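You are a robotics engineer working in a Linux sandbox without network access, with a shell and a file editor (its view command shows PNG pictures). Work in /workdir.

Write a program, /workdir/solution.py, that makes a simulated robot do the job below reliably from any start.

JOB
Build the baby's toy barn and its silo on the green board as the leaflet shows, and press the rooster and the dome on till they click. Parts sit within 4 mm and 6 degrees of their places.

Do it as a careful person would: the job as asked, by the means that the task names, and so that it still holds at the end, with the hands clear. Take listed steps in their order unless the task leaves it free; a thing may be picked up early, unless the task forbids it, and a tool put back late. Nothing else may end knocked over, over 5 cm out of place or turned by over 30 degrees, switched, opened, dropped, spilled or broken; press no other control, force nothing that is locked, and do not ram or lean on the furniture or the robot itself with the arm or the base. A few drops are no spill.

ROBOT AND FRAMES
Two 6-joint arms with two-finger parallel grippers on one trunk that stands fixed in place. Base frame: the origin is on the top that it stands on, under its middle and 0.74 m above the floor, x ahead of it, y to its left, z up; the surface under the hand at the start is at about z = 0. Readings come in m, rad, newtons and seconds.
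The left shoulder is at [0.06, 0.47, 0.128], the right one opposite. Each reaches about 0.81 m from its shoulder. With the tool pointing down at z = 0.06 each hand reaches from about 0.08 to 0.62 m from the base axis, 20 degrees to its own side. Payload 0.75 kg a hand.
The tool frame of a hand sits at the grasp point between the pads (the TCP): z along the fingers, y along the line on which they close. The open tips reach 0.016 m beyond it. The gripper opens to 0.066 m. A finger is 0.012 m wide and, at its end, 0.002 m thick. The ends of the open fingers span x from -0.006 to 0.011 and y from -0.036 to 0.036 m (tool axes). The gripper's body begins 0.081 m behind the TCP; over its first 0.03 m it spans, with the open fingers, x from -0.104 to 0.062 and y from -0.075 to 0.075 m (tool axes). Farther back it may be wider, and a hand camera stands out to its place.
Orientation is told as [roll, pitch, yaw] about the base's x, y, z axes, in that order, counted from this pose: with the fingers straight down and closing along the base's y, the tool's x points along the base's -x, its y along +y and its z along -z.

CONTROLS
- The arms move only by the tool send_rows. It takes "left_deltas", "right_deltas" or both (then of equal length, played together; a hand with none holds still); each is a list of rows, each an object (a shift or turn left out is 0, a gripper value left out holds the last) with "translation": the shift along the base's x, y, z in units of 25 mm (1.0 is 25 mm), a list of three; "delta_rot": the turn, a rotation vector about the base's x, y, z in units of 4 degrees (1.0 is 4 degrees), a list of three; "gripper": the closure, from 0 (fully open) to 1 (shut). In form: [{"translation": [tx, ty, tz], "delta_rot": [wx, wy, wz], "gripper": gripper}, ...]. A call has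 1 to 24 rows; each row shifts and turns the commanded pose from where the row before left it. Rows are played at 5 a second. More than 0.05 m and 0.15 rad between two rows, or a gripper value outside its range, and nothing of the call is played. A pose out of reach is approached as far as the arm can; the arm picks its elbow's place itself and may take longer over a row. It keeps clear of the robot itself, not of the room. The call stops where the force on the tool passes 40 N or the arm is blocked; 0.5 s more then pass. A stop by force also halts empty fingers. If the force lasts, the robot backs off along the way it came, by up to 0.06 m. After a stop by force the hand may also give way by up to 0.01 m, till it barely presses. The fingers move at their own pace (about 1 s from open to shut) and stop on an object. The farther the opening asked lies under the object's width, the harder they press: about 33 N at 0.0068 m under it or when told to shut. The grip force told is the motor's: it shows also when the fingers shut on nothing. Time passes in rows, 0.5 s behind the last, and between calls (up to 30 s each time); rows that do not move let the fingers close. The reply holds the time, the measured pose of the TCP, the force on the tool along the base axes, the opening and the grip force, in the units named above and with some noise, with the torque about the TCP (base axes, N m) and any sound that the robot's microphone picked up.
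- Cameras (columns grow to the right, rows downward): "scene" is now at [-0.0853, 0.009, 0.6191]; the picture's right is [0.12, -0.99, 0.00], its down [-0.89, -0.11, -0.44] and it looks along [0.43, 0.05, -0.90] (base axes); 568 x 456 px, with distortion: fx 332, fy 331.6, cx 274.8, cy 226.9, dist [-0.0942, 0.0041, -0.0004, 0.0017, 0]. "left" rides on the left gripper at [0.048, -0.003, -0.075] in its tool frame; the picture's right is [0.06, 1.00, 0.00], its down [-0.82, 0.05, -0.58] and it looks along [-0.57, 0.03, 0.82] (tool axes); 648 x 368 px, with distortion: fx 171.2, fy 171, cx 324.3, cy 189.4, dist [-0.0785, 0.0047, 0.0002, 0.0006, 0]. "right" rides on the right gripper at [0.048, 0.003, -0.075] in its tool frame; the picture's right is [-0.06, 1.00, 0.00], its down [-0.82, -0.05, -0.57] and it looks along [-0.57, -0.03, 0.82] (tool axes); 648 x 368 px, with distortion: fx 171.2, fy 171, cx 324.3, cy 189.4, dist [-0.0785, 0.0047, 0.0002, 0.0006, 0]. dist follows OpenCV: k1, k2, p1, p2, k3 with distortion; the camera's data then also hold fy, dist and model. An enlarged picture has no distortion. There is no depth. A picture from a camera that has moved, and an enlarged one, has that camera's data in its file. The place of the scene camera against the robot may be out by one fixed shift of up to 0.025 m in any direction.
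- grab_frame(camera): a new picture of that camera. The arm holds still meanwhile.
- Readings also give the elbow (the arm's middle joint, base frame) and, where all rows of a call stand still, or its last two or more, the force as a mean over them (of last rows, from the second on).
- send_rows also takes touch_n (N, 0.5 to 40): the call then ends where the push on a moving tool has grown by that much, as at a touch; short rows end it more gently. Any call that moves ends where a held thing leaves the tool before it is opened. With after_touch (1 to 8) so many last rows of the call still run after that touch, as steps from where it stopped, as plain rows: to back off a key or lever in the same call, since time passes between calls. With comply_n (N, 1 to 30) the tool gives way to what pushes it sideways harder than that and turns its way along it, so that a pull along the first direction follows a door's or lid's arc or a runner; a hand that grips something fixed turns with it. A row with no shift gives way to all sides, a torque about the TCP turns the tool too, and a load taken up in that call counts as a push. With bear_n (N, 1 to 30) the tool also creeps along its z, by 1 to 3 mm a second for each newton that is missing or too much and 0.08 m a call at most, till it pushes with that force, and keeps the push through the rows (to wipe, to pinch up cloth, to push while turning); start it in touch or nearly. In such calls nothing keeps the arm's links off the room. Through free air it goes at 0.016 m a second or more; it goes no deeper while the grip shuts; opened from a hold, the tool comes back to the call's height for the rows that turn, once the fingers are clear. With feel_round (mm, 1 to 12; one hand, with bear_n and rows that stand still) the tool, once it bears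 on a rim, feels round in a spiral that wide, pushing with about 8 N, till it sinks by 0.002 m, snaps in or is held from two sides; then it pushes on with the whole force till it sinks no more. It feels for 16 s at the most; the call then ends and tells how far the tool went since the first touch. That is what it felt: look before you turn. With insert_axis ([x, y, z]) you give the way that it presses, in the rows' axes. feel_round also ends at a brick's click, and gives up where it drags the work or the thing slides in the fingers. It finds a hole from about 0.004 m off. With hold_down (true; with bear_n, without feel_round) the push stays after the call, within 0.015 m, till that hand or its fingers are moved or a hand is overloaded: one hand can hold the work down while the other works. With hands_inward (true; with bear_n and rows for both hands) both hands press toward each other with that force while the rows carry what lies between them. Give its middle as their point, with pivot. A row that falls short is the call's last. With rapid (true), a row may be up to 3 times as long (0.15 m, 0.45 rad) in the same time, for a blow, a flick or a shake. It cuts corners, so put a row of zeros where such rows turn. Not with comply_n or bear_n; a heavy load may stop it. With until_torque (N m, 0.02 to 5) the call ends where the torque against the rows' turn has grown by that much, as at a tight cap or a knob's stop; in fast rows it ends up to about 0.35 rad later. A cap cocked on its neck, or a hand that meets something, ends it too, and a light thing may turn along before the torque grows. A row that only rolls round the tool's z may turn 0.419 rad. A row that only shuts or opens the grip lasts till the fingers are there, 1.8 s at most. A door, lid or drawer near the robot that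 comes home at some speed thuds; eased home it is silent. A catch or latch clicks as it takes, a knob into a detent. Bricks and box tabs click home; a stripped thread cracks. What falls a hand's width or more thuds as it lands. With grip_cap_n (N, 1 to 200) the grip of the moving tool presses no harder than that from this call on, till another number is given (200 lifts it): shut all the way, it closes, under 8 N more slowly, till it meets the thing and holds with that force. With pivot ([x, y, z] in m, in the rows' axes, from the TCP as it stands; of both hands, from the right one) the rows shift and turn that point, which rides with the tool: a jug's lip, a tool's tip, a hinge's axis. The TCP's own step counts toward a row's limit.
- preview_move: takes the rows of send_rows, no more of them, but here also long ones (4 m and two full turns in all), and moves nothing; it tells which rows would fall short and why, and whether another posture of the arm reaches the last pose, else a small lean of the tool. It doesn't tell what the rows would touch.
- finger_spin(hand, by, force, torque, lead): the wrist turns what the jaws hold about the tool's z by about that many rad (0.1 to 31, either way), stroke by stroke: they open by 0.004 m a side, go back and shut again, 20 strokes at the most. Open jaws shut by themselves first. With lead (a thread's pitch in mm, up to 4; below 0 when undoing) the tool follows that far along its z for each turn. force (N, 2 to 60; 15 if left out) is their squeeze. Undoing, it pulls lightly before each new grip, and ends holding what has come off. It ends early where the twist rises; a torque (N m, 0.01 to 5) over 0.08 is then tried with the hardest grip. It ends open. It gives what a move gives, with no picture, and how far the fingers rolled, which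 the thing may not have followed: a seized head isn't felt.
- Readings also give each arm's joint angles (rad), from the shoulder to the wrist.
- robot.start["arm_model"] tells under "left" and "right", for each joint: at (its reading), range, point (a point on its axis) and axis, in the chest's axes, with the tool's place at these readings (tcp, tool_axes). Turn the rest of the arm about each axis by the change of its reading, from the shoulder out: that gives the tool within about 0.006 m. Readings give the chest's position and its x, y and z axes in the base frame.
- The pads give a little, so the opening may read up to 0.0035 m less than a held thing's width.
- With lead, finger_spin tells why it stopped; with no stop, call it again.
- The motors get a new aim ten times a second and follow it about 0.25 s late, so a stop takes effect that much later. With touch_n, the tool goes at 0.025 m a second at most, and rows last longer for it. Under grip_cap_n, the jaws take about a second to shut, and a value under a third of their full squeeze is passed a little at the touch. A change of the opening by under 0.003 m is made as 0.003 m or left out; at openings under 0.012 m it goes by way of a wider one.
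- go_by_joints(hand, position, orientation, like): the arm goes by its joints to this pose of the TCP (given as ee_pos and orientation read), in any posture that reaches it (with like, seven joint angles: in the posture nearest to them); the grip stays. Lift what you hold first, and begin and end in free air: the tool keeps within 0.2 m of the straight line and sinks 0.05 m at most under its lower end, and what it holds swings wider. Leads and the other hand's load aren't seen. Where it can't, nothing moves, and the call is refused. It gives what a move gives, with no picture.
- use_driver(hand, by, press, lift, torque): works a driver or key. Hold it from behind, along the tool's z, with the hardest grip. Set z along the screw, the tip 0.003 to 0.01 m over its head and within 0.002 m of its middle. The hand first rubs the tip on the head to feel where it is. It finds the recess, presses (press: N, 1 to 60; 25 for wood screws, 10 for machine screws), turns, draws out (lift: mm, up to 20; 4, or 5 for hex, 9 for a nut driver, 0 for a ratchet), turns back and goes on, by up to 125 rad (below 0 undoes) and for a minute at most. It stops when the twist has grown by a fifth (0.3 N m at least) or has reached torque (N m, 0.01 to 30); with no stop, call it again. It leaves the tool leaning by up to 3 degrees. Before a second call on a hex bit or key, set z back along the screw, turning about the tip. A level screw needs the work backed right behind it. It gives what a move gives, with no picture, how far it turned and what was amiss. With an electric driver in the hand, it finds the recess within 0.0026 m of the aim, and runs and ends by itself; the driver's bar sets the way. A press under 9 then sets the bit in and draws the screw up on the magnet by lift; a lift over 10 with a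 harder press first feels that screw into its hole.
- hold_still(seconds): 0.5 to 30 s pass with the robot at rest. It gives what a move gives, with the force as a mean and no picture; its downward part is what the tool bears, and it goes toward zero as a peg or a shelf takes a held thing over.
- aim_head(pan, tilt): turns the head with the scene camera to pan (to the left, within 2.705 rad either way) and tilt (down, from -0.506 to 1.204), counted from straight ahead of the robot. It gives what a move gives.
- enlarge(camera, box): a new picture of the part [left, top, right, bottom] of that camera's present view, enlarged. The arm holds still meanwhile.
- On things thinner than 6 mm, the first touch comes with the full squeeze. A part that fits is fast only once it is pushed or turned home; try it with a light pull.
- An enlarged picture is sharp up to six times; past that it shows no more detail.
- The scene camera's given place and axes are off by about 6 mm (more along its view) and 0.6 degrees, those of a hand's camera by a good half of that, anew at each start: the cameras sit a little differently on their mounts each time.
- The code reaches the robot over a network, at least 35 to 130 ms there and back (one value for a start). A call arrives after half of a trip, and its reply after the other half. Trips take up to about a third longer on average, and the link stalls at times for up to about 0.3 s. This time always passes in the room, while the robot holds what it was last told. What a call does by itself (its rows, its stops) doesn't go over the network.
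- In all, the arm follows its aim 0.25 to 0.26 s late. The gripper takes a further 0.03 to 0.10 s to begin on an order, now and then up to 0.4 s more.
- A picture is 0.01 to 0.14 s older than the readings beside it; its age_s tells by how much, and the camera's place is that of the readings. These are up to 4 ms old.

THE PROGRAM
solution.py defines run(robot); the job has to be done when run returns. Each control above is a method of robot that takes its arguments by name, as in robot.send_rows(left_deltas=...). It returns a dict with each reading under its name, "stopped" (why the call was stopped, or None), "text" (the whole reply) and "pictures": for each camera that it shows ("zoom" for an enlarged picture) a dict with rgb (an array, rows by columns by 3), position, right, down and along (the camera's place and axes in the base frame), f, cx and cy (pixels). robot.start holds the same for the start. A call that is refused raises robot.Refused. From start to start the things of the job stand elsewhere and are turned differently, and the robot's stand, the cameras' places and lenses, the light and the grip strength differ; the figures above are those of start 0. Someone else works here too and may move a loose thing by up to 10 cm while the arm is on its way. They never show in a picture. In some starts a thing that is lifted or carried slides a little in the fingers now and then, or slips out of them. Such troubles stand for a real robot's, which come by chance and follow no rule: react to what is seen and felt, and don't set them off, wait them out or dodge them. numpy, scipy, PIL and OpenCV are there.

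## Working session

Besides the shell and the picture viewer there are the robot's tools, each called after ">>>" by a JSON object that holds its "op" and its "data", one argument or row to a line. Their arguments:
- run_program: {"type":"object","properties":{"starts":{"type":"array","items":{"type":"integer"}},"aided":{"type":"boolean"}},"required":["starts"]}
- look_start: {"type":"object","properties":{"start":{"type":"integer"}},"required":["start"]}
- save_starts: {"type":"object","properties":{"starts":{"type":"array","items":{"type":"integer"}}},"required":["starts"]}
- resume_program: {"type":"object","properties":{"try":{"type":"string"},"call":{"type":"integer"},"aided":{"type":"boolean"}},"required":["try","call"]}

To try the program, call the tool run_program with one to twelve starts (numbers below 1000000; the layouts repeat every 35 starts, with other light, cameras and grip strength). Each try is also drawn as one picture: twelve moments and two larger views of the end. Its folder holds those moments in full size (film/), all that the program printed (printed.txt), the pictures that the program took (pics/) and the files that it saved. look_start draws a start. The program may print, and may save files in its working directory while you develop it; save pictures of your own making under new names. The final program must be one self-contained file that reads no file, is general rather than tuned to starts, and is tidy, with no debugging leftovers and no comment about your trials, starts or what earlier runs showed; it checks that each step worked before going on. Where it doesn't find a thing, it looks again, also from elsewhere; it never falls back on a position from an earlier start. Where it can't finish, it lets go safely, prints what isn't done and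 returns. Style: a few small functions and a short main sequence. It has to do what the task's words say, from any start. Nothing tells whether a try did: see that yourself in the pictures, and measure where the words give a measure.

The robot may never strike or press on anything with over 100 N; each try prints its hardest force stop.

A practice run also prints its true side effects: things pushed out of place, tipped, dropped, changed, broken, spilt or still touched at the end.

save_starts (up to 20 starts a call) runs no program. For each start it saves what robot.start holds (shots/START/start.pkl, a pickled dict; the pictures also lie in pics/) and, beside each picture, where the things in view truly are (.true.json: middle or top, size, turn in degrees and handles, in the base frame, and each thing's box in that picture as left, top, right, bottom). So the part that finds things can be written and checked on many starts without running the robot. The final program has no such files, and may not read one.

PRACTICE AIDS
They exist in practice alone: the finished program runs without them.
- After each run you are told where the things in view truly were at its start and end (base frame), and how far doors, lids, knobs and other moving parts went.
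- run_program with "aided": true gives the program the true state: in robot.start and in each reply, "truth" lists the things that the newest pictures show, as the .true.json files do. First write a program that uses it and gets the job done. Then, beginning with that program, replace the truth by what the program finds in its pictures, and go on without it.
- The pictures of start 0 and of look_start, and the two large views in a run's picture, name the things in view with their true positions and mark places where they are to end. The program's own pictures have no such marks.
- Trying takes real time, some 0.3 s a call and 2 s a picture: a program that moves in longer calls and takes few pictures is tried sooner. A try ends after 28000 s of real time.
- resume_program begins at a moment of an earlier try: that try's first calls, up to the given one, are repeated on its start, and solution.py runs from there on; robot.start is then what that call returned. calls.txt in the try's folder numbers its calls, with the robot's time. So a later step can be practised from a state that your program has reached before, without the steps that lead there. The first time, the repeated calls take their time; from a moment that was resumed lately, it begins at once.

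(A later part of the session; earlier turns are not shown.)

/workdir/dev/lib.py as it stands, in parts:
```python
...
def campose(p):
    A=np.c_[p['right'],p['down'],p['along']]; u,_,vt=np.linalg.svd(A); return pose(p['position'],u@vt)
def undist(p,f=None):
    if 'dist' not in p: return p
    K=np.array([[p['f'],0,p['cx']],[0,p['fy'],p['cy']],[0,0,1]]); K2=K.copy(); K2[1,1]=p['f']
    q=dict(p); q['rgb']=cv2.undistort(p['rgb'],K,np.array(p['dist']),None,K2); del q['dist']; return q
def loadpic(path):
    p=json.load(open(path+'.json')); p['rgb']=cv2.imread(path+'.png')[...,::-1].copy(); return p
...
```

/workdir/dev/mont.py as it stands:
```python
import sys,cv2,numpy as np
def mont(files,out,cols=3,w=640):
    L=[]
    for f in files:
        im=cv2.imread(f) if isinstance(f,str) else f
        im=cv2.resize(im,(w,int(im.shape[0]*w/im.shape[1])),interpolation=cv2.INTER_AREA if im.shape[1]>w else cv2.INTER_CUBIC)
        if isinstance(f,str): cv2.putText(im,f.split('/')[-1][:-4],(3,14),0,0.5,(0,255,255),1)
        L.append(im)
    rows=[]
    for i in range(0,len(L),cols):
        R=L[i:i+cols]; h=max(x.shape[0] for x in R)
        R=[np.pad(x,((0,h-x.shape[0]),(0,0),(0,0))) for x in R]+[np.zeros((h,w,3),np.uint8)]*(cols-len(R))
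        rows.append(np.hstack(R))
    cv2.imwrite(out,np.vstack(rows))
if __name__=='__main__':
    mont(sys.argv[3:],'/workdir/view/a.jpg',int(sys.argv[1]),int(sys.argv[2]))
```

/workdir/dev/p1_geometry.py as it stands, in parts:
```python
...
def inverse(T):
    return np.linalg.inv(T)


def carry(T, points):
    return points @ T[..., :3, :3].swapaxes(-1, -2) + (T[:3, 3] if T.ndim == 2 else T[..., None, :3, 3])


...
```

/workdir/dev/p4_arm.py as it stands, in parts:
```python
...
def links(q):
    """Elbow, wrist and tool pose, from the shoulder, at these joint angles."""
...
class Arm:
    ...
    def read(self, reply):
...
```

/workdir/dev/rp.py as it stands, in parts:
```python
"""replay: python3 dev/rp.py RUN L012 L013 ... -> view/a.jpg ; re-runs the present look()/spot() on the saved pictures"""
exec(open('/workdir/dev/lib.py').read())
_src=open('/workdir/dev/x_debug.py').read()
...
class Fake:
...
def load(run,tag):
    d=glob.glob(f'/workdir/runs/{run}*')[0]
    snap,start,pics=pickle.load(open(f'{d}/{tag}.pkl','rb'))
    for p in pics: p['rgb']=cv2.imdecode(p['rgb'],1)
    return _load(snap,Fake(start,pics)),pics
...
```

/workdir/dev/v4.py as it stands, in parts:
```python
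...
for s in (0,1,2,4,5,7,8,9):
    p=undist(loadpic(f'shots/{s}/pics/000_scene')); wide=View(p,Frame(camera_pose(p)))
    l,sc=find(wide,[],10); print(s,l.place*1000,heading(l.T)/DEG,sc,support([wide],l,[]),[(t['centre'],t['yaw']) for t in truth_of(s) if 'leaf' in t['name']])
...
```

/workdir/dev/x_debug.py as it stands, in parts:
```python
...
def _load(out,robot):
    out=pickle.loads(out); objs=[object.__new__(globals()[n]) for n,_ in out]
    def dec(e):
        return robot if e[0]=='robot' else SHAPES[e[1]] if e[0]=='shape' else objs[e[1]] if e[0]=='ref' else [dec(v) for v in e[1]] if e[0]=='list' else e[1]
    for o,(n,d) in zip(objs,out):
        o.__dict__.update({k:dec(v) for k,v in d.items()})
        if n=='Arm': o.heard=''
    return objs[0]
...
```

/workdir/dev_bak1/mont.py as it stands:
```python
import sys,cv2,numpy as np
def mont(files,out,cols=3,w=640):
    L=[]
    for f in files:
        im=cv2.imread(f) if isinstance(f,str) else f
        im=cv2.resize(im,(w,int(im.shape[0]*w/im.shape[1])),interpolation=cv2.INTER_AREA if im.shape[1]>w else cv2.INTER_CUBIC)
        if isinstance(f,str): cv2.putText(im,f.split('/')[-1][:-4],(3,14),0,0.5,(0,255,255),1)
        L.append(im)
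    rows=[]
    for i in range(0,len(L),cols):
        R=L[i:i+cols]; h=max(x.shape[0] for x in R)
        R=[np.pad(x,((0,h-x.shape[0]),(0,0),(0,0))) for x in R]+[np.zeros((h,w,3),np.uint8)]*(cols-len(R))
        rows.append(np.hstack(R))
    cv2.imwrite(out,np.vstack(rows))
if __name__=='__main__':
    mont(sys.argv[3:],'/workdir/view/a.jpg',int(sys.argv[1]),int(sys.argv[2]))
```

```bash
cd /workdir; grep -v settle runs/018_start2/log.txt | cut -c1-230 | sed -n '223,243p;258,265p;281,285p;319,345p'; python3 dev/mont.py 4 400 runs/018_start2/film/*.png >/dev/null 2>&1; ls runs/018_start2/film
```

```text
==== STEP 10 rooster call 461 t484
LEG rooster right cost 7.9 spot False axis [ 0.  -1.   0.2] [-0.  11.3  6.6]
L115 c464 t491 r hand[0.2 0. -0.5 -0. -0.1 0.1] roost[-1.3 0.5 2.  0.2 0.2 -0.1]0.91/390
L116 c467 t493 r hand[-0.2 -0.3 -0.1 0.  0. -0.1] roost[0. -0. -0.1 -0.1 0.  0. ]0.90/306
L117 c472 t498 r hand[0.1 0.  0.4 0. -0.  0. ] roost[0.2 -0.1 -0.1 0.1 0.1 0.2]0.87/130
HANDOVER direct inf pass 2.8
L118 c476 t505 r hand[-0.1 0.1 -1.2 -0.2 0.1 0.1] roost[0.3 0. -0.7 -0.1 0.2 0.2]0.75/306
L119 c479 t510 l hand[0.7 -0.8 -0.1 0.  0. -0. ] roost[0.2 0.3 0.3 -0.1 0.1 -0.1]0.79/354
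L120 c482 t512 l hand[-0.  0.3 0.2 -0.  0.1 0. ] roost[0.1 -0.1 0.2 0.2 -0.2 -0.2]0.69/267
L121 c492 t526 l hand[-0.2 0.3 -0.5 -0. -0.1 -0.1] roost[-1.6 0.2 1.8 -0. -0.6 0.1]0.76/251
L122 c495 t528 l hand[-0.4 0.8 0.6 -0. -0. -0. ] board[-0.1 0. -0.  0. -0.  0.1]0.90/337 roost[-1.7 -0.  4.9 0. -0.1 -0. ]0.61/166
   miss [-5.8  0.  13.8 -0.6  0.1  0. ]
L123 c501 t533 l hand[0.2 -0.2 0.1 0.1 0. -0. ] board[0.1 0.1 0.2 -0. -0. -0.1]0.98/61 roost[1. -0.1 -1.  0.  2.6 -0. ]0.66/161 roof[0.2 -0.  0. -0.1 -0.1 0.1]0.90/524
   miss [ 0.9  0.  -1.3  0.  -2.8 -0.3]
L124 c507 t538 l hand[-0. -0.3 -0.  0.1 0.1 0. ] board[0. -0.  0.1 -0. -0.  0. ]1.00/62 roost[0.2 -0.1 -0.4 0.  0.6 -0. ]0.57/161 roof[0.1 -0.  0. -0.1 -0.1 -0. ]0.91/528
   miss [ 0.2 -0.   1.6  0.3 -3.1  0. ]
L125 c513 t543 l hand[0.3 0.1 -0.1 0.1 0.1 0.1] board[0. -0. 0. -0. -0. -0.]0.98/57 roost[-0. -0.1 0.1 0. -0.2 -0. ]0.58/162 roof[0.1 -0. -0. -0. -0.  0. ]0.92/476
   miss [-0.5  0.3  0.5 -0.  -0.3 -0.1]
L126 c516 t546 l hand[-0.3 0.  0.3 -0.  0. -0.2] board[0.1 -0.2 0.  0.1 -0.  0. ]0.44/54 roost[-0.1 0.1 0.1 -0.2 0.  0. ]0.60/163 roof[-0.1 0.2 0.  0. -0.1 0.1]0.92/443
   sunk [-0.9  0.7 -4.2 -0.8 -0.4 -0.4] F [-3.3  9.   2.9]
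   push 0 [-1.5  0.5  6.8 -0.5  0.6 -0.3] F [-0.4 -6.7 14.2]
==== STEP 10 rooster call 542 t570
L127 c543 t570 l hand[-0.5 0.4 0.4 0. -0.1 0.1] roost[-5.6 -0.  1.2  0. -13.  -0.1]0.59/163
L128 c546 t575 l hand[-0.2 -0.7 -0.4 -0.2 0.1 0.4] board[0.  0.1 0.  0. -0.  0. ]0.89/338 roost[-0.3 -0.1 0.6 0.1 0. -0.1]0.49/218
   miss [ 1.8  3.  16.7 -0.1  0.2 -0.2]
L129 c549 t577 l hand[0.1 0.3 0.4 0. -0.1 -0.1] board[-0.1 0.1 0.2 -0. -0. -0. ]0.97/66 roost[0.  0.2 -0.1 -0.2 -0.1 0. ]0.52/214 roof[0.  0.1 0. -0.1 -0.1 -0.2]0.92/617
   miss [ 0.1 -0.1 -1.  -0.4  0.3 -0.1]
L130 c552 t580 l hand[-0.3 0.  0.2 0.1 0.1 -0.1] board[0.2 -0.1 -0.  0. -0.  0. ]0.87/67 roost[-0.1 0.  0.3 -0.  0.1 -0. ]0.54/217 roof[-0.1 0.1 0.  0. -0. -0.1]0.92/581
   sunk [-0.5  0.1 -4.6 -0.5  0.2  0.2] F [-1.4  1.   6.9]
==== STEP 10 rooster call 578 t604
L131 c579 t604 l hand[-0.2 0.1 -0.1 -0.1 -0.1 -0. ] roost[0.3 -0. -2.2 0.1 -1.8 -0.1]0.64/165
HANDOVER direct 3.5 pass inf
L132 c582 t609 l hand[0.  0. -0.1 -0.  0.1 0.1] board[0. 0. -0. 0. -0. 0.]0.89/338 roost[-0.5 -0.2 1.8 0.2 0.5 -0.1]0.42/228
Mishap: the board or the rooster is not where it was
   push 0 [-0.8  0.5  6.8 -0.2  0.4 -0.3] F [-0.6 -7.4 12.9]
   push 3 [-0.7  0.4  6.9 -0.1  0.4 -0.1] F [0.  0.5 7.4]
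   push 6 [-0.8  0.3  6.9 -0.   0.7 -0. ] F [-0.7 -2.5 12.2]
   push 9 [-0.7  0.3  6.8 -0.   0.7 -0.2] F [-1.  -0.8 12.7]
   push 12 [-0.8  0.1  6.8  0.2  0.8 -0.2] F [ 0.4 -8.8 20.2]
   push 15 [-0.6 -0.1  6.8  0.3  0.7  0.2] F [ 1.2 -2.4 17.2]
   push 18 [-0.6 -0.1  6.7  0.3  0.7  0.2] F [ 0.7  1.3 17. ]
   push 21 [-0.5 -0.2  6.7  0.3  0.7  0.2] F [ 0.3  3.4 17.4]
   push 24 [-0.5 -0.3  6.6  0.2  0.7  0.3] F [ 1.1  2.2 20.5]
   push 27 [-0.3 -0.2  6.5  0.2  0.7  0.2] F [ 0.8  0.6 23.4]
   push 30 [-0.  -0.2  6.3  0.2  0.7  0.2] F [ 0.9 -3.5 28.6]
   push 33 [ 0.3 -0.1  6.1  0.2  0.7  0.2] F [ 0.2  3.3 28.1]
   push 36 [0.4 0.  5.9 0.2 0.7 0.1] F [-0.1 -1.6 33.4]
Mishap: the rooster did not click
==== RECOVER call 693 t727
==== STEP 10 rooster call 706 t739
L147 c707 t739 l hand[-0.5 -0.3 0.1 -0.1 -0.1 0. ] roost[-0.7 0.2 -2.6 -0.3 -5.2 0. ]0.64/159
L148 c710 t744 l hand[0.2 0.2 -0.7 -0.2 0.1 0.1] board[0.  0.1 -0. -0. -0.  0. ]0.91/338 roost[-1.8 0.1 5. -0. -0.5 0. ]0.61/163
   miss [-4.4  4.  17.7  0.1  0.6 -0. ]
L149 c713 t747 l hand[0.4 0.1 0.1 0.2 -0. -0.1] board[0. -0.  0.1 -0. -0. -0.1]0.98/64 roost[1.1 -0.2 -1.2 0.  2.1 -0. ]0.56/169 roof[0.1 -0.1 0. -0.1 -0.1 -0.1]0.91/571
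   miss [ 1.2 -0.   2.4  0.4 -2.   0. ]
L150 c718 t750 l hand[-0. -0.2 0.5 -0. -0. -0. ] board[0. 0. 0. -0. 0. 0.]0.98/64 roost[0.2 -0.1 -0.5 0.  0.5 -0. ]0.59/168 roof[0. -0. 0. -0. -0. 0.]0.92/570
   miss [ 0.5  0.5  1.7  0.6 -2.5 -0. ]
L151 c721 t753 l hand[-0.1 -0.1 -0.1 0.1 0.  0. ] board[-0. 0. 0. -0. -0. 0.]0.97/61 roost[-0.2 0.2 0.6 -0.2 0.1 0. ]0.58/170 roof[0.  0.  0. -0.1 -0. -0. ]0.89/520
   sunk [-0.3  0.6 -4.7 -0.3 -2.8  0.1] F [-3.4  7.7 -0.2]
   push 0 [-0.5  0.8  6.3 -0.3  0.3 -0.4] F [ 1.3 -7.5 13.2]
   push 3 [-0.5  0.4  6.1 -0.1  0.6 -0.2] F [-0.5  2.3  5.5]
00_0s.png
01_42s.png
02_80s.png
03_102s.png
04_146s.png
05_217s.png
06_302s.png
07_418s.png
08_575s.png
09_679s.png
10_794s.png
11_889s.png
```

```bash
cd /workdir; python3 dev/rp.py 018_start2 L120 L121 L122 L125 && echo ok
```

```text
L120 hand [-0.   0.3  0.2 -0.1  0.1  0. ] rooster[ 0.1 -0.1  0.2  0.1 -0.2 -0.2]0.67/268
L121 hand [-0.3  0.1 -0.7  0.  -0.1 -0.1] rooster[-2.   0.2  1.7 -0.2 -1.4  0.1]0.72/251
L122 hand [-0.4  0.8  0.7 -0.   0.  -0. ] board[-0.1 -0.1 -0.  -0.  -0.   0. ]0.85/337 rooster[-2.1 -0.2  3.5  0.1 -1.6 -0.1]0.44/161
L125 hand [ 0.3  0.1 -0.2  0.1  0.1  0.1] board[ 0. -0. -0. -0.  0. -0.]0.79/57 rooster[-0.2 -0.2  0.4  0.  -0.1 -0.1]0.58/161 roof[ 0.1 -0.  -0.  -0.  -0.   0.1]0.90/476
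ok
```

View /workdir/view/a.jpg

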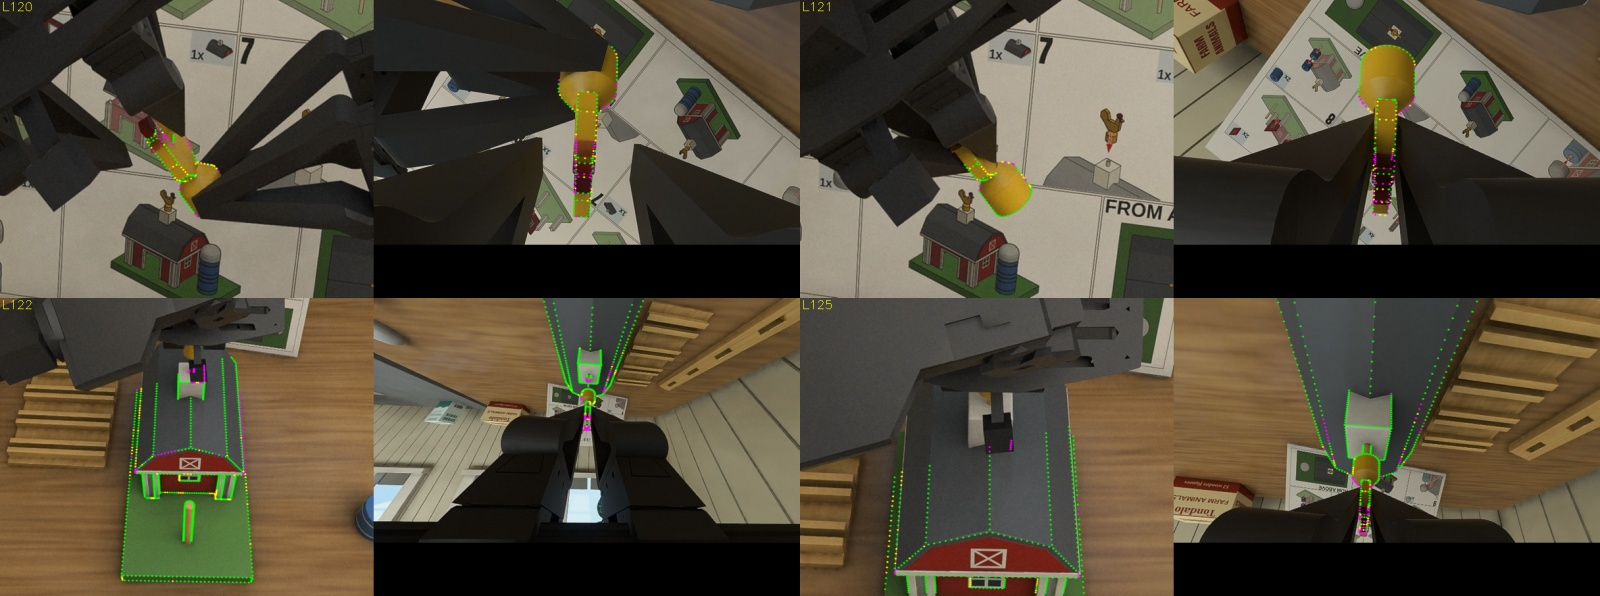

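```bash
cd /workdir; grep -v settle runs/018_start4/log.txt | cut -c1-230 | sed -n '/STEP 8/,$p' | head -60; echo; cut -c1-330 runs/018_start1/log.txt | sed -n '/STEP 1 /,$p' | head -50
```

```text
==== STEP 8 door wall call 327 t344
LEG door wall right cost 2.1 spot False axis [-0.6  0.  -0.8] [-0.3  0.  73.9]
L093 c332 t356 r hand[-0.3 -1.1 0.6 0. -0. -0.1] stand[0.3 -0. -0.3 0. -0.1 -0.1]0.95/951 door [-0. -0.  0.3 0. -0.  0. ]0.81/353
L094 c335 t359 r hand[0.  0.1 0. -0.1 0.  0.1] stand[0. -0. 0. -0. -0. 0.]0.94/836 door [0.2 -0.2 0.3 -0. -0.1 0. ]0.78/315
L095 c341 t366 r hand[-0.1 -0.1 0.4 0.  0.  0.1] door [-0.1 -0.1 -0.4 0.2 0.1 0.2]0.83/258
L096 c344 t372 r hand[0.8 -0.1 -1.2 0.2 -0.4 0.3] board[0.2 -0.1 -0.1 0. -0.  0.1]0.96/330 door [1.7 -0.  9.3 -0.2 -3.4 -0.4]0.55/208
   miss [-3.6  0.1  3.8  0.5 -1.7  0.5]
L097 c349 t376 r hand[0.2 0. -0.1 -0.  0. -0.1] board[0.1 0.1 -0.2 -0.  0.  0. ]0.91/250 door [0.1 -0.3 0.9 0.1 0. -0.3]0.52/210 post[-0. -0. -0.  0. -0.2 0. ]0.91/198 post[0. -0.  0.  0.1 0.1 -0. ]0.82/66
   miss [-1.2  0.4  1.1  0.8 -2.5  0.3]
L098 c353 t379 r hand[0. -0. -0.1 0. -0.  0. ] board[-0. -0. -0.1 0. -0.  0. ]0.89/250 door [-0.1 -0.1 0.5 0. -0.1 -0.1]0.56/210 post[-0. -0. -0. -0. -0. -0.]0.92/198 post[0. -0.1 0.  0.  0.  0.1]1.00/65
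   miss [-0.7  0.3  0.6  0.8 -2.6  0.1]
L099 c356 t381 r hand[-0.2 0.  0.2 0.  0. -0. ] board[-0.4 0.  0.  0. -0.1 -0. ]0.92/209 door [0.1 -0.5 -0.3 0.2 0.8 -0.1]0.58/195 post[-0.  0.1 -0.  0.1 -0.4 0.1]0.91/198 post[0.  0.  0.  0.1 0.2 -0.1]0.94/69
   sunk [-2.4  0.6 -3.9  1.9 -4.2  0.3] F [ 0.  -3.3  3.3]
   miss [-3.1 -0.  -3.   2.4 -3.7  0.4]
L100 c362 t386 r hand[-0.3 -0.1 -0.2 -0. -0.  0.1] board[-0. -0.  0.  0.  0.1 -0. ]0.95/235 door [3.5 0.4 -2.8 -0.3 4. -0. ]0.51/165 post[0.1 0.  0. -0.1 0.4 0.6]0.93/182 post[-0. -0. -0. -0.2 -0.1 -0. ]1.00/39
   miss [ 4.7 -0.3 -2.8 -0.8 -4.1  0. ]
L101 c365 t389 r hand[-0.4 -0.5 -0.1 0.1 -0.1 0. ] board[-0.1 -0.1 0. -0. -0.1 -0. ]0.92/278 door [3.1 -0.1 -3.2 -0.  3.6 -0.1]0.44/116 post[0.  0.  0.  0.4 -0.  0.3]0.94/140 post[0. -0.1 0. -0.1 0.  0. ]0.95/39
   miss [ 4.4 -0.1 -1.3  0.  -3.4  0.1]
L102 c371 t395 r hand[-0.3 -0.2 0.1 0. -0.  0. ] board[-0.1 -0.  0. -0. -0.1 -0. ]0.91/304 door [5.1 -0. -5.1 0.1 5.5 0. ]0.34/124 post[-0. -0. -0. -0.3 0.1 0.1]0.94/84 post[-0. -0.1 0.  0. -0.  0.1]0.96/55
   miss [ 7.  -0.1 -4.4 -0.1 -5.5 -0.2]
L103 c374 t398 r hand[0.1 -0.3 0.5 0. -0. -0. ] board[0.2 -0.  0. -0.  0.1 -0. ]0.93/309 door [2.7 -0.1 -2.6 0.2 2.7 0. ]0.26/160 post[-0. -0. -0.  0.2 -0.1 0.1]0.92/24 post[0.  0.  0.  0.1 0.2 -0.1]0.82/55
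   miss [ 3.6  0.1 -1.6 -0.3 -2.4 -0.3]
L104 c381 t404 r hand[-0.5 0.1 -0.  0.1 0.  0.1] board[-0.1 0.1 0.1 0.  0.  0. ]0.92/313 door [1.2 -0. -1.2 -0.  1.4 -0.1]0.28/160 post[0.  0.1 0. -0.1 0. -0. ]0.87/31 post[0. -0.1 -0.  0.  0.1 0.1]0.87/60
L105 c384 t406 r hand[0.1 -0.1 -0.1 0. -0. -0.1] board[0.1 -0.1 0. -0.  0.1 -0. ]0.93/285 door [3.9 0. -4.  0.  3.8 0. ]0.45/148 post[0. -0. -0. -0. 0. 0.]0.00/0 post[-0. -0.1 -0.  0. -0.1 0.1]0.86/71
   sunk [  6.9  -0.8 -10.1   0.5  -6.9   0. ] F [ 0.3 -3.6  3.3]
   lower [-1.3 -1.2 68.9 -0.3  0.3  0.2] F [0.1 1.7 6.2]
L106 c388 t410 r hand[0.2 0.5 0.3 -0. -0. -0.1] board[-0.  0.1 0. -0.  0. -0. ]0.91/222 door [-0.6 1.3 1.7 -0.4 -1.1 0.7]0.39/133 post[-0. -0. -0. -0. -0.1 0. ]0.14/7 post[0. -0.1 -0. -0.1 -0.  0.1]0.80/71
   lower [-9.2 -1.7 43.3 -1.4  2.  -0.5] F [5.9 1.5 6.7]
L107 c391 t414 r hand[0.2 0.2 0.  0. -0. -0.1] board[-2.1 -2.3 -0. -0. -0. -1. ]0.93/120 door [-0. 0. 0. -0. -0. 0.]0.00/81 post[0. 0. -0. -0. -0. 0.]0.04/24 post[0.  0. -0. -0.1 0.1 0.1]0.91/47
   lower [-8.6 -1.4 14.5 -0.2  0.3  0.5] F [6.3 2.2 4.4]
L108 c394 t416 r hand[0.3 0.1 -0.1 -0.1 0. -0.1] board[0.  0.1 -0.  0.  0.  0. ]0.93/112 door [0. -0.1 0.1 0.2 -0.  0.1]0.36/85 post[-0.  0. -0. -0.3 -0.  0. ]0.18/22 post[0.  0.1 -0. -0. -0.1 -0. ]0.90/48
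   lower [-10.6  -1.2  12.7  -0.6   1.7  -0.5] F [ 8.4 -1.8 14.5]
L109 c397 t419 r hand[0.1 0.3 0.1 -0.  0.  0.1] board[-0.2 -0.  0.1 0. -0. -0. ]0.94/112 door [-0.1 -0.8 0.  0.4 -0.1 -0.2]0.38/82 post[0.  0.  0. -0.2 0.1 0. ]0.18/22 post[0.  0.1 -0.  0. -0.  0. ]0.89/46
   lower [-11.3  -1.4  12.6  -0.1   1.9  -0.2] F [ 8.3 -1.6 18.1]
L110 c400 t422 r hand[0.1 -0.1 0.1 -0.  0.  0. ] board[-0. 0. -0. 0. -0. -0.]0.93/112 door [-0. -0.6 0.  0.3 -0. -0.2]0.38/82 post[-0.  0. -0. -0.2 -0.1 0. ]0.09/22 post[0.  0.1 -0.  0.  0. -0. ]0.91/43
   lower [-11.5  -2.5  12.1  -0.1   2.    0.2] F [11.2  3.2 21.5]
L111 c403 t424 r hand[-0.3 -0.1 -0.1 -0. -0.1 -0. ] board[-0. 0. 0. 0. -0. 0.]0.92/106 door [-0. -0.  0.  0.1 -0.  0. ]0.21/78 post[-0. 0. -0. -0. -0. 0.]0.09/22 post[0.  0. -0.  0. -0.1 0. ]0.89/46
   lower [-11.6  -2.4  11.5  -0.2   2.1   0.2] F [ 8.7  2.3 22.5]
L112 c406 t426 r hand[0.4 0.3 0.1 0.  0.1 -0. ] board[-0.1 -0.  0.1 -0. -0. -0. ]0.97/103 door [0.  0.1 0. -0. -0.  0. ]0.24/76 post[-0. 0. -0. -0. -0. -0.]0.09/22 post[0. 0. -0. 0. 0. 0.]0.83/46
   lower [-11.2  -2.9  10.2  -0.5   2.1   0.5] F [ 8.9  1.6 22.4]
L113 c409 t429 r hand[0.2 0.2 -0. -0.  0.  0. ] board[-0.1 -0.  0. -0. -0.  0. ]0.97/103 door [-0.  0.1 0. -0. -0.  0. ]0.25/73 post[0. -0.  0.  0.1 0. -0. ]0.14/22 post[0.  0.1 -0.  0. -0.1 0. ]0.80/44
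Mishap: the door wall sticks on its way down
==== RECOVER call 409 t429
==== STEP 8 door wall call 424 t442
L114 c425 t442 r hand[0.2 -0.6 -0.1 -0.1 -0.1 -0.1] door [0.2 0.4 0.3 -0.2 -0.  0.1]0.40/149
L115 c427 t442 r hand[0. -0. 0. -0. -0. 0.] door [-23.  0.  29.6 -0.1 -22.8 -0.1]0.32/184
Mishap: the door wall is not in the hand as it was
==== RECOVER call 427 t442
==== STEP 8 door wall call 439 t446
L116 c441 t446 r hand[0. -0. -0.1 0. -0. -0. ] door [-5.5 -0.1 2.4 0. -3.5 -0.1]0.30/183
L117 c443 t446 r hand[0. 0. 0. 0. 0. 0.] door [-0.9 0.1 -0.8 -0. -7. -0.1]0.42/175
Mishap: the door wall is not in the hand as it was
==== RECOVER call 443 t446
==== STEP 8 door wall call 455 t451
L118 c457 t451 r hand[-0.1 -0.  0.  0. -0. -0. ] door [-0.2 -0. -0.3 -0. -0.1 -0. ]0.43/174
L119 c459 t451 r hand[0. 0. 0. 0. 0. 0.] door [-0.8 0.1 -2.4 -0.  0.3 0. ]0.39/174
Mishap: the door wall is not in the hand as it was
==== RECOVER call 459 t451
==== STEP 8 door wall call 471 t455
L120 c473 t455 r hand[0. -0.1 0.  0. -0. -0. ] door [-0.2 -0.1 -0.7 0.1 0.1 0. ]0.39/173

==== STEP 1 post call 49 t57
LEG post left cost 2.0 spot True axis [ 0.  0. -1.] [ 0.   2.5 86. ]
L017 c52 t73 l hand[0.7 1. 1. 0.4 0.1 0.1] holde[-0.2 -0. -0. -0.  0.1 -0. ]0.96/214 post[-0.2 0.4 0.1 0.2 0.1 0.9]0.97/354
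L018 c55 t76 l hand[0.9 0. 0.4 0. 0.1 0.1] holde[0. -0. 0. 0. -0. 0.]0.95/164 post[-0.  0.1 0.  0.1 0.  0.1]0.97/334
     settle 1 x2.1 x1.7
L019 c61 t84 l hand[-0.5 0.1 0.  0. -0.1 0. ] post[0.7 0.8 0.4 -0.5 0.2 0. ]0.91/315
  STOPPED c62 t85.6 stopped in row 3 (left hand): the arm was blocked (upper arm on something outside); the commanded pose is now the measured one | left_ee_pos: [0.1996, 0.3036, 0.1448] left_contact_force: [-0.8, 0.6, -1.1] left_width: 0.0191 right_ee_pos: [0.25, -0.4985, 0.3382] right_contact_force: [-0.3, -0.3, -0.1] right_wi
Mishap: the left arm was stopped: stopped in row 3 (left hand): the arm was blocked (upper arm on something outside); the commanded pose is now the measured one
==== RECOVER call 62 t86
  STOPPED c63 t87.4 stopped in row 7 (left hand): the arm was blocked (upper arm on something outside); the commanded pose is now the measured one | left_ee_pos: [0.2047, 0.3041, 0.175] left_contact_force: [3.3, -0.3, 0.6] left_width: 0.0191 right_ee_pos: [0.25, -0.4986, 0.3382] right_contact_force: [-0.7, 0.5, -0.3] right_width
Mishap: the left arm was stopped: stopped in row 7 (left hand): the arm was blocked (upper arm on something outside); the commanded pose is now the measured one
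==== RECOVER call 63 t87
==== STEP 1 post call 78 t101
L020 c80 t101 l hand[-1.3 0.1 0.5 0.1 -0.3 -0.1] post[-0.2 -0.1 0.1 0. -0.2 0.1]0.88/215
HANDOVER direct inf pass inf
L021 c84 t111 l hand[0.4 0.3 -1.4 0.1 0.2 0. ] post[0.1 0.  0.1 -0.  0.1 0. ]0.91/119
     settle 1 z3.2 z1.5
LEG post right cost 0.0 spot False axis [ 0.  0. -1.] [ 2.5  0.  86. ]
L022 c93 t136 r hand[-0.4 0.1 0.8 0.3 0.2 -0. ] post[1.3 0.3 -0.7 -0. -0.4 -0.7]0.95/418
L023 c96 t138 r hand[-0.  0.1 -0.4 -0.1 0. -0.1] post[0. -0. -0.1 -0. -0. -0.1]0.95/361
     settle 1 x-1.4 y-0.9
L024 c102 t145 r hand[0.1 -0.2 0.4 0.1 -0.1 0.1] post[-0.1 0.2 -0.2 -0.1 0.1 0. ]0.94/291
L025 c106 t152 r hand[0.8 -1.1 -0.7 0.1 0.1 0.2] board[-0. -0.1 0.1 -0. -0. -0. ]0.95/828 post[-0.1 0.2 0.3 -0.1 0.1 -0.1]0.83/310
   miss [-2.   0.7 17.2  0.3 -0.   0.5]
     settle 2 x-6.4 x-2.9 x-1.0
L026 c111 t156 r hand[-0.4 0.5 -0.4 0.  0.2 -0.1] board[0.3 0.1 -0.1 0.  0.  0.1]0.96/263 post[0.1 -0.1 -0.5 0.1 -0.1 -0. ]0.88/302
   miss [ 0.6 -0.2 -0.2  0.  -0.3 -0.1]
L027 c114 t158 r hand[-0.4 0.1 0.  0.  0. -0. ] board[-0.1 0.1 0.1 0. -0. -0. ]0.95/243 post[0.6 -0.2 -0.2 0.1 0.4 -0. ]0.87/256
   sunk [ 0.4  0.5 -6.3  0.4 -0.4 -0. ] F [-0.9 -0.4  1.7]
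   lower [ 0.4  0.5  7.7  0.4 -0.4 -0. ] F [-0.9 -0.4  1.7]
L028 c117 t160 r hand[0.1 0.1 0.1 -0.  0. -0. ] board[0.1 -0. -0.  0.  0.  0. ]0.99/230 post[-0. -0.1 -0.  0.1 -0. -0. ]0.87/235
   lower [-0.2 -0.2  0.5 -0.1  0.  -0. ] F [0.6 0.  2.6]
L029 c121 t164 r hand[0.2 -0.1 0.2 -0. -0.1 -0. ] board[0.1 -0.  0.1 0.  0. -0. ]0.98/256 post[0.  0.1 -0.6 0.1 -0.1 0.1]0.94/361
PLACED post [-0.2 -0.1 -0.1 -0.  -0.1  0.1]
==== STEP 2 post call 121 t164
LEG post left cost 1.9 spot False axis [-0.  -0.9 -0.5] [ 0.   2.2 86.2]
  STOPPED c124 t176.7 stopped in row 8 (left hand): the arm was blocked (upper arm on something outside); the commanded pose is now the measured one | left_ee_pos: [0.1861, 0.4637, 0.3614] left_contact_force: [0.8, 8.4, -3.3] left_width: 0.0371 right_ee_pos: [0.2539, -0.4996, 0.3315] right_contact_force: [0.4, 0.7, -0.2] right_w
Mishap: the left arm was stopped: stopped in row 8 (left hand): the arm was blocked (upper arm on something outside); the commanded pose is now the measured one
==== RECOVER call 124 t177
  STOPPED c126 t180.4 stopped in row 3 (left hand): the arm was blocked (upper arm on something outside); the commanded pose is now the measured one | left_ee_pos: [0.1791, 0.4706, 0.3725] left_contact_force: [-0.4, -0.3, 2.5] left_width: 0.055 right_ee_pos: [0.2539, -0.4996, 0.3314] right_contact_force: [-0.3, 0.4, 0.0] right_w
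Mishap: the left arm was stopped: stopped in row 3 (left hand): the arm was blocked (upper arm on something outside); the commanded pose is now the measured one
==== RECOVER call 126 t180
  STOPPED c128 t183.3 stopped in row 3 (left hand): the arm was blocked (upper arm on something outside); the commanded pose is now the measured one | left_ee_pos: [0.1752, 0.4776, 0.3795] left_contact_force: [0.4, 4.6, -0.5] left_width: 0.0659 right_ee_pos: [0.254, -0.4996, 0.3314] right_contact_force: [0.1, 0.8, 0.6] right_wid
Mishap: the left arm was stopped: stopped in row 3 (left hand): the arm was blocked (upper arm on something outside); the commanded pose is now the measured one
==== RECOVER call 128 t183
==== STEP 2 post call 144 t195
LEG post left cost 1.9 spot False axis [-0.  -0.9 -0.5] [ 0.   2.2 86.2]
L030 c147 t200 l hand[-0.6 5. -3.6 1.1 2.7 0.2] holde[-0.4 -0.3 0.5 0.1 0.  0. ]0.97/319 post[-0.1 -0.1 0.3 -0.1 0.1 0.7]0.89/490
L031 c151 t203 l hand[-0.4 0.3 -0.3 0.2 0. -0.1] holde[-0.2 -0.1 0.2 -0.  0.  0. ]0.98/318 post[0. -0.1 -0. -0.1 0.  0. ]0.91/490
  STOPPED c155 t209.1 stopped in row 4 (left hand): the arm was blocked (upper arm on something outside); the commanded pose is now the measured one | left_ee_pos: [0.1177, 0.4197, 0.4981] left_contact_force: [-0.5, 0.5, 5.6] left_width: 0.0378 right_ee_pos: [0.2539, -0.4998, 0.3312] right_contact_force: [0.6, -0.1, 0.8] right_w
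```

```bash
cd /workdir; python3 dev/rp.py 018_start4 L095 L096 L097 L099 L100 L102 && echo ok
```

```text
L095 hand [-0.1 -0.1  0.4  0.   0.1  0.1] door wall[-0.1 -0.1 -0.4  0.2  0.1  0.2]0.78/258
L096 hand [ 0.9 -0.1 -1.   0.1 -0.3  0.3] board[ 0.2 -0.2 -0.2  0.  -0.   0.1]0.85/328 door wall[-0.3 -0.4  8.3  0.1 -4.5 -0.4]0.59/209
L097 hand [ 0.  -0.1 -0.2 -0.1 -0.  -0.1] board[ 0.2  0.  -0.2 -0.   0.   0. ]0.79/250 door wall[-1.4 -0.3  1.6  0.  -0.8 -0.4]0.57/213 post[-0.  -0.  -0.   0.  -0.2 -0. ]0.92/198 post[ 0.  -0.1  0.   0.1  0.   0. ]0.81/67
L099 hand [-0.3 -0.1  0.2  0.   0.   0. ] board[-0.4 -0.   0.   0.  -0.1 -0. ]0.82/210 door wall[-1.3 -0.4  0.2  0.2 -0.4 -0. ]0.55/201 post[ 0.   0.1 -0.   0.1 -0.4  0.1]0.90/198 post[ 0.   0.   0.  -0.   0.2 -0.1]0.91/74
L100 hand [-0.4 -0.2 -0.2 -0.1 -0.   0.1] board[ 0.  -0.1 -0.1 -0.   0.1 -0. ]0.88/235 door wall[ 3.5  0.5 -2.7 -0.3  4.   0. ]0.48/166 post[ 0.1  0.   0.  -0.1  0.4  0.5]0.92/182 post[-0.  -0.  -0.  -0.2 -0.1  0. ]0.95/41
L102 hand [-0.2 -0.3  0.2 -0.   0.   0.1] board[-0.1 -0.  -0.1  0.  -0.1 -0. ]0.89/303 door wall[ 2.9 -0.1 -2.8  0.1  3.1 -0. ]0.31/124 post[-0.  -0.  -0.  -0.3  0.1  0.1]0.94/85 post[ 0.  -0.1  0.   0.   0.   0.1]0.98/60
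ok
```

View /workdir/view/a.jpg

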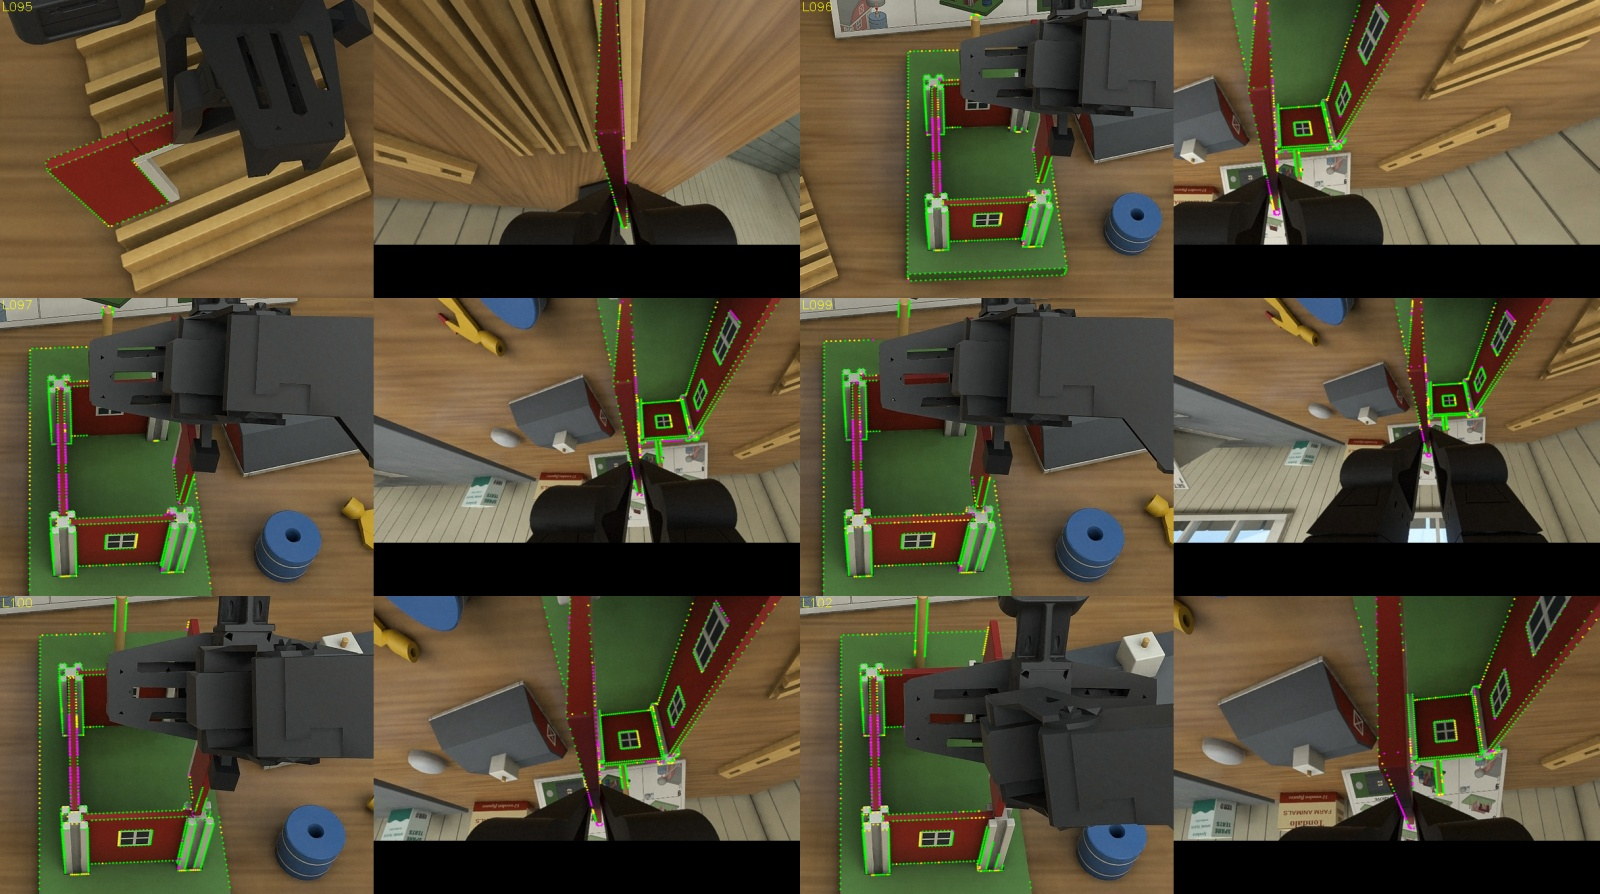

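```bash
cd /workdir; grep STOPPED runs/018_start1/log.txt | sed 's/.*STOPPED \(c[0-9]*\).*left_ee_pos: \([^]]*]\).*/\1 \2/'; cat runs/018_start1/calls.txt | sed -n '55,66p;120,130p'; python3 - <<'E'
exec(open('/workdir/dev/rp.py').read().split("if __name__")[0])
for f in sorted(glob.glob('/workdir/runs/018_start1/ck*.pkl')):
    c=pickle.load(open(f,'rb')); b=_load(c['bench'],Fake(c['start'],[]))
    a=b.arms[0]; e,w,t=links(a.joints); print(c['n'],c['what'],'q',a.joints,'elbow',e+a.shoulder[:3,3],'wrist',w+a.shoulder[:3,3])
E
```

```text
c62 [0.1996, 0.3036, 0.1448]
c63 [0.2047, 0.3041, 0.175]
c124 [0.1861, 0.4637, 0.3614]
c126 [0.1791, 0.4706, 0.3725]
c128 [0.1752, 0.4776, 0.3795]
c155 [0.1177, 0.4197, 0.4981]
c158 [0.0894, 0.4333, 0.5512]
c161 [0.1093, 0.4254, 0.5538]
c164 [0.097, 0.4335, 0.5699]
c167 [0.094, 0.4344, 0.5829]
c170 [0.0997, 0.432, 0.5972]
c173 [0.0891, 0.4397, 0.6085]
c176 [0.083, 0.4449, 0.6206]
c177 [0.0843, 0.4443, 0.6239]
55 76.2 s enlarge
56 78.7 s send_rows
57 79.7 s send_rows
58 81.3 s send_rows
59 83.6 s send_rows
60 83.7 s enlarge
61 83.8 s enlarge
62 85.6 s send_rows
63 87.4 s send_rows
64 89.7 s send_rows
65 95.1 s send_rows
66 96.0 s go_by_joints
120 164.4 s enlarge
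121 164.6 s enlarge
122 173.2 s send_rows
123 174.2 s send_rows
124 176.7 s send_rows
125 179.2 s send_rows
126 180.4 s send_rows
127 181.8 s send_rows
128 183.3 s send_rows
129 184.6 s send_rows
130 187.6 s send_rows
49 STEP 1 post q [ 0.16 -0.59  1.75 -0.01  1.8   0.01] elbow [-0.06  0.45  0.41] wrist [0.21 0.49 0.53]
62 RECOVER q [-0.82 -0.46  2.3  -0.05  1.27  1.86] elbow [0.01 0.53 0.42] wrist [0.2  0.32 0.34]
63 RECOVER q [-0.82 -0.46  2.19 -0.03  1.39  1.84] elbow [0.01 0.53 0.42] wrist [0.21 0.31 0.37]
78 STEP 1 post q [ 0.12 -0.59  1.74  0.02  1.81 -0.02] elbow [-0.06  0.46  0.41] wrist [0.22 0.49 0.53]
121 STEP 2 post q [ 0.15 -0.59  1.75  0.    1.8   0.01] elbow [-0.06  0.45  0.41] wrist [0.22 0.49 0.53]
124 RECOVER q [-0.18 -0.95  1.87  0.09  1.71 -0.37] elbow [-0.15  0.51  0.35] wrist [0.09 0.46 0.53]
126 RECOVER q [-0.16 -0.95  1.82  0.1   1.75 -0.39] elbow [-0.15  0.5   0.35] wrist [0.08 0.47 0.54]
128 RECOVER q [-0.14 -0.95  1.8   0.12  1.77 -0.43] elbow [-0.15  0.5   0.35] wrist [0.07 0.47 0.55]
144 STEP 2 post q [-2.37 -0.85  1.56  0.84  2.31 -2.54] elbow [0.19 0.6  0.37] wrist [0.05 0.46 0.6 ]
155 RECOVER q [ 2.75 -0.61  1.26  2.11  3.   -2.68] elbow [0.17 0.42 0.41] wrist [0.01 0.49 0.65]
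158 RECOVER q [ 2.72 -0.37  0.93  2.77  2.84 -2.07] elbow [0.11 0.45 0.43] wrist [-0.04  0.51  0.68]
161 RECOVER q [ 2.69 -0.42  0.95  2.85  2.81 -2.02] elbow [0.12 0.44 0.43] wrist [-0.02  0.51  0.69]
164 RECOVER q [ 2.67 -0.32  0.81  2.94  2.74 -1.97] elbow [0.09 0.45 0.43] wrist [-0.03  0.52  0.7 ]
167 RECOVER q [ 2.64 -0.26  0.72  2.97  2.66 -1.93] elbow [0.08 0.46 0.43] wrist [-0.04  0.52  0.7 ]
170 RECOVER q [ 2.62 -0.24  0.67  3.02  2.57 -1.89] elbow [0.07 0.46 0.43] wrist [-0.04  0.53  0.71]
173 RECOVER q [ 2.59 -0.15  0.55  3.05  2.5  -1.87] elbow [0.05 0.48 0.43] wrist [-0.05  0.54  0.71]
```

View /workdir/runs/018_start1/film.png

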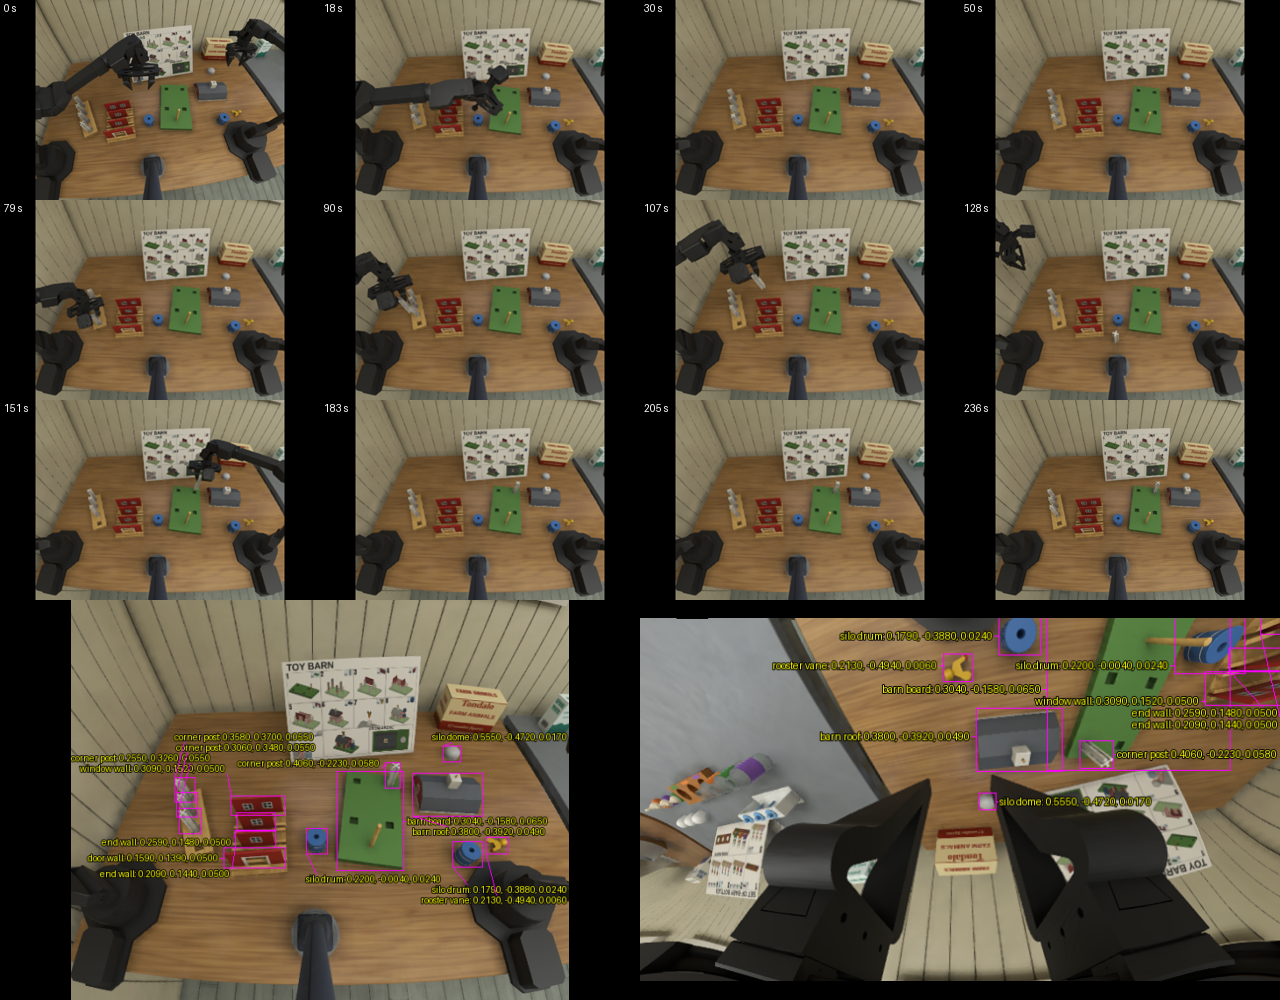

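```bash
cd /workdir; cat dev/mont.py; python3 - <<'E'
exec(open('/workdir/dev/lib.py').read())
# top-down rectification of the start's scene picture
ims=[]
for s in range(35):
    p=undist(loadpic(f'shots/{s}/pics/000_scene')); T=campose(p)
    xs=np.linspace(0.9,-0.2,165); ys=np.linspace(0.9,-0.9,270)
    P=np.stack(np.meshgrid(xs,ys,indexing='ij')+[np.zeros((165,270))],-1) if False else np.dstack([*np.meshgrid(xs,ys,indexing='ij'),np.zeros((165,270))])
    L=carry(inverse(T),P.reshape(-1,3)); px=(L[:,:2]/np.maximum(L[:,2:],1e-3)*p['f']+[p['cx'],p['cy']]).reshape(165,270,2).astype(np.float32)
    im=cv2.remap(p['rgb'][...,::-1].copy(),px,None,cv2.INTER_LINEAR)
    for y in (0.6,-0.6):
        c=int((0.9-y)/1.8*269); im[::4,c]=(0,255,255)
    cv2.putText(im,str(s),(3,14),0,.5,(0,255,255),1); ims.append(im)
ims.append(np.zeros_like(ims[0]))
cv2.imwrite('view/a.jpg',np.vstack([np.hstack(ims[i*6:i*6+6]) for i in range(6)]),[1,90])
E
cat shots/1/pics/000_scene.true.json | python3 -c "
import json,sys
d=json.load(sys.stdin); print(d.keys())
for t in d['things']: print(t['name'],t['centre'],t['size'])"
```

```text
import sys,cv2,numpy as np
def mont(files,out,cols=3,w=640):
    L=[]
    for f in files:
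        im=cv2.imread(f) if isinstance(f,str) else f
        im=cv2.resize(im,(w,int(im.shape[0]*w/im.shape[1])),interpolation=cv2.INTER_AREA if im.shape[1]>w else cv2.INTER_CUBIC)
        if isinstance(f,str): cv2.putText(im,f.split('/')[-1][:-4],(3,14),0,0.5,(0,255,255),1)
        L.append(im)
    rows=[]
    for i in range(0,len(L),cols):
        R=L[i:i+cols]; h=max(x.shape[0] for x in R)
        R=[np.pad(x,((0,h-x.shape[0]),(0,0),(0,0))) for x in R]+[np.zeros((h,w,3),np.uint8)]*(cols-len(R))
        rows.append(np.hstack(R))
    cv2.imwrite(out,np.vstack(rows))
if __name__=='__main__':
    mont(sys.argv[3:],'/workdir/view/a.jpg',int(sys.argv[1]),int(sys.argv[2]))
dict_keys(['time_s', 'things'])
barn board [0.304, -0.158, 0.065] [0.29, 0.16, 0.13]
window wall [0.309, 0.152, 0.05] [0.129, 0.006, 0.084]
end wall [0.259, 0.148, 0.05] [0.085, 0.006, 0.084]
end wall [0.209, 0.144, 0.05] [0.085, 0.006, 0.084]
door wall [0.159, 0.139, 0.05] [0.129, 0.006, 0.084]
corner post [0.204, 0.302, 0.055] [0.02, 0.02, 0.099]
corner post [0.256, 0.325, 0.055] [0.02, 0.02, 0.099]
corner post [0.307, 0.347, 0.055] [0.02, 0.02, 0.099]
corner post [0.358, 0.37, 0.055] [0.02, 0.02, 0.099]
barn roof [0.38, -0.392, 0.049] [0.174, 0.13, 0.097]
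silo drum [0.22, -0.004, 0.024] [0.05, 0.05, 0.048]
silo drum [0.179, -0.388, 0.024] [0.05, 0.05, 0.048]
rooster vane [0.213, -0.494, 0.006] [0.044, 0.018, 0.052]
silo dome [0.555, -0.472, 0.017] [0.052, 0.052, 0.034]
slotted stand [0.234, 0.146, 0.011] [0.14, 0.194, 0.022]
farm animals box [0.725, -0.57, 0.07] [0.2, 0.09, 0.14]
```

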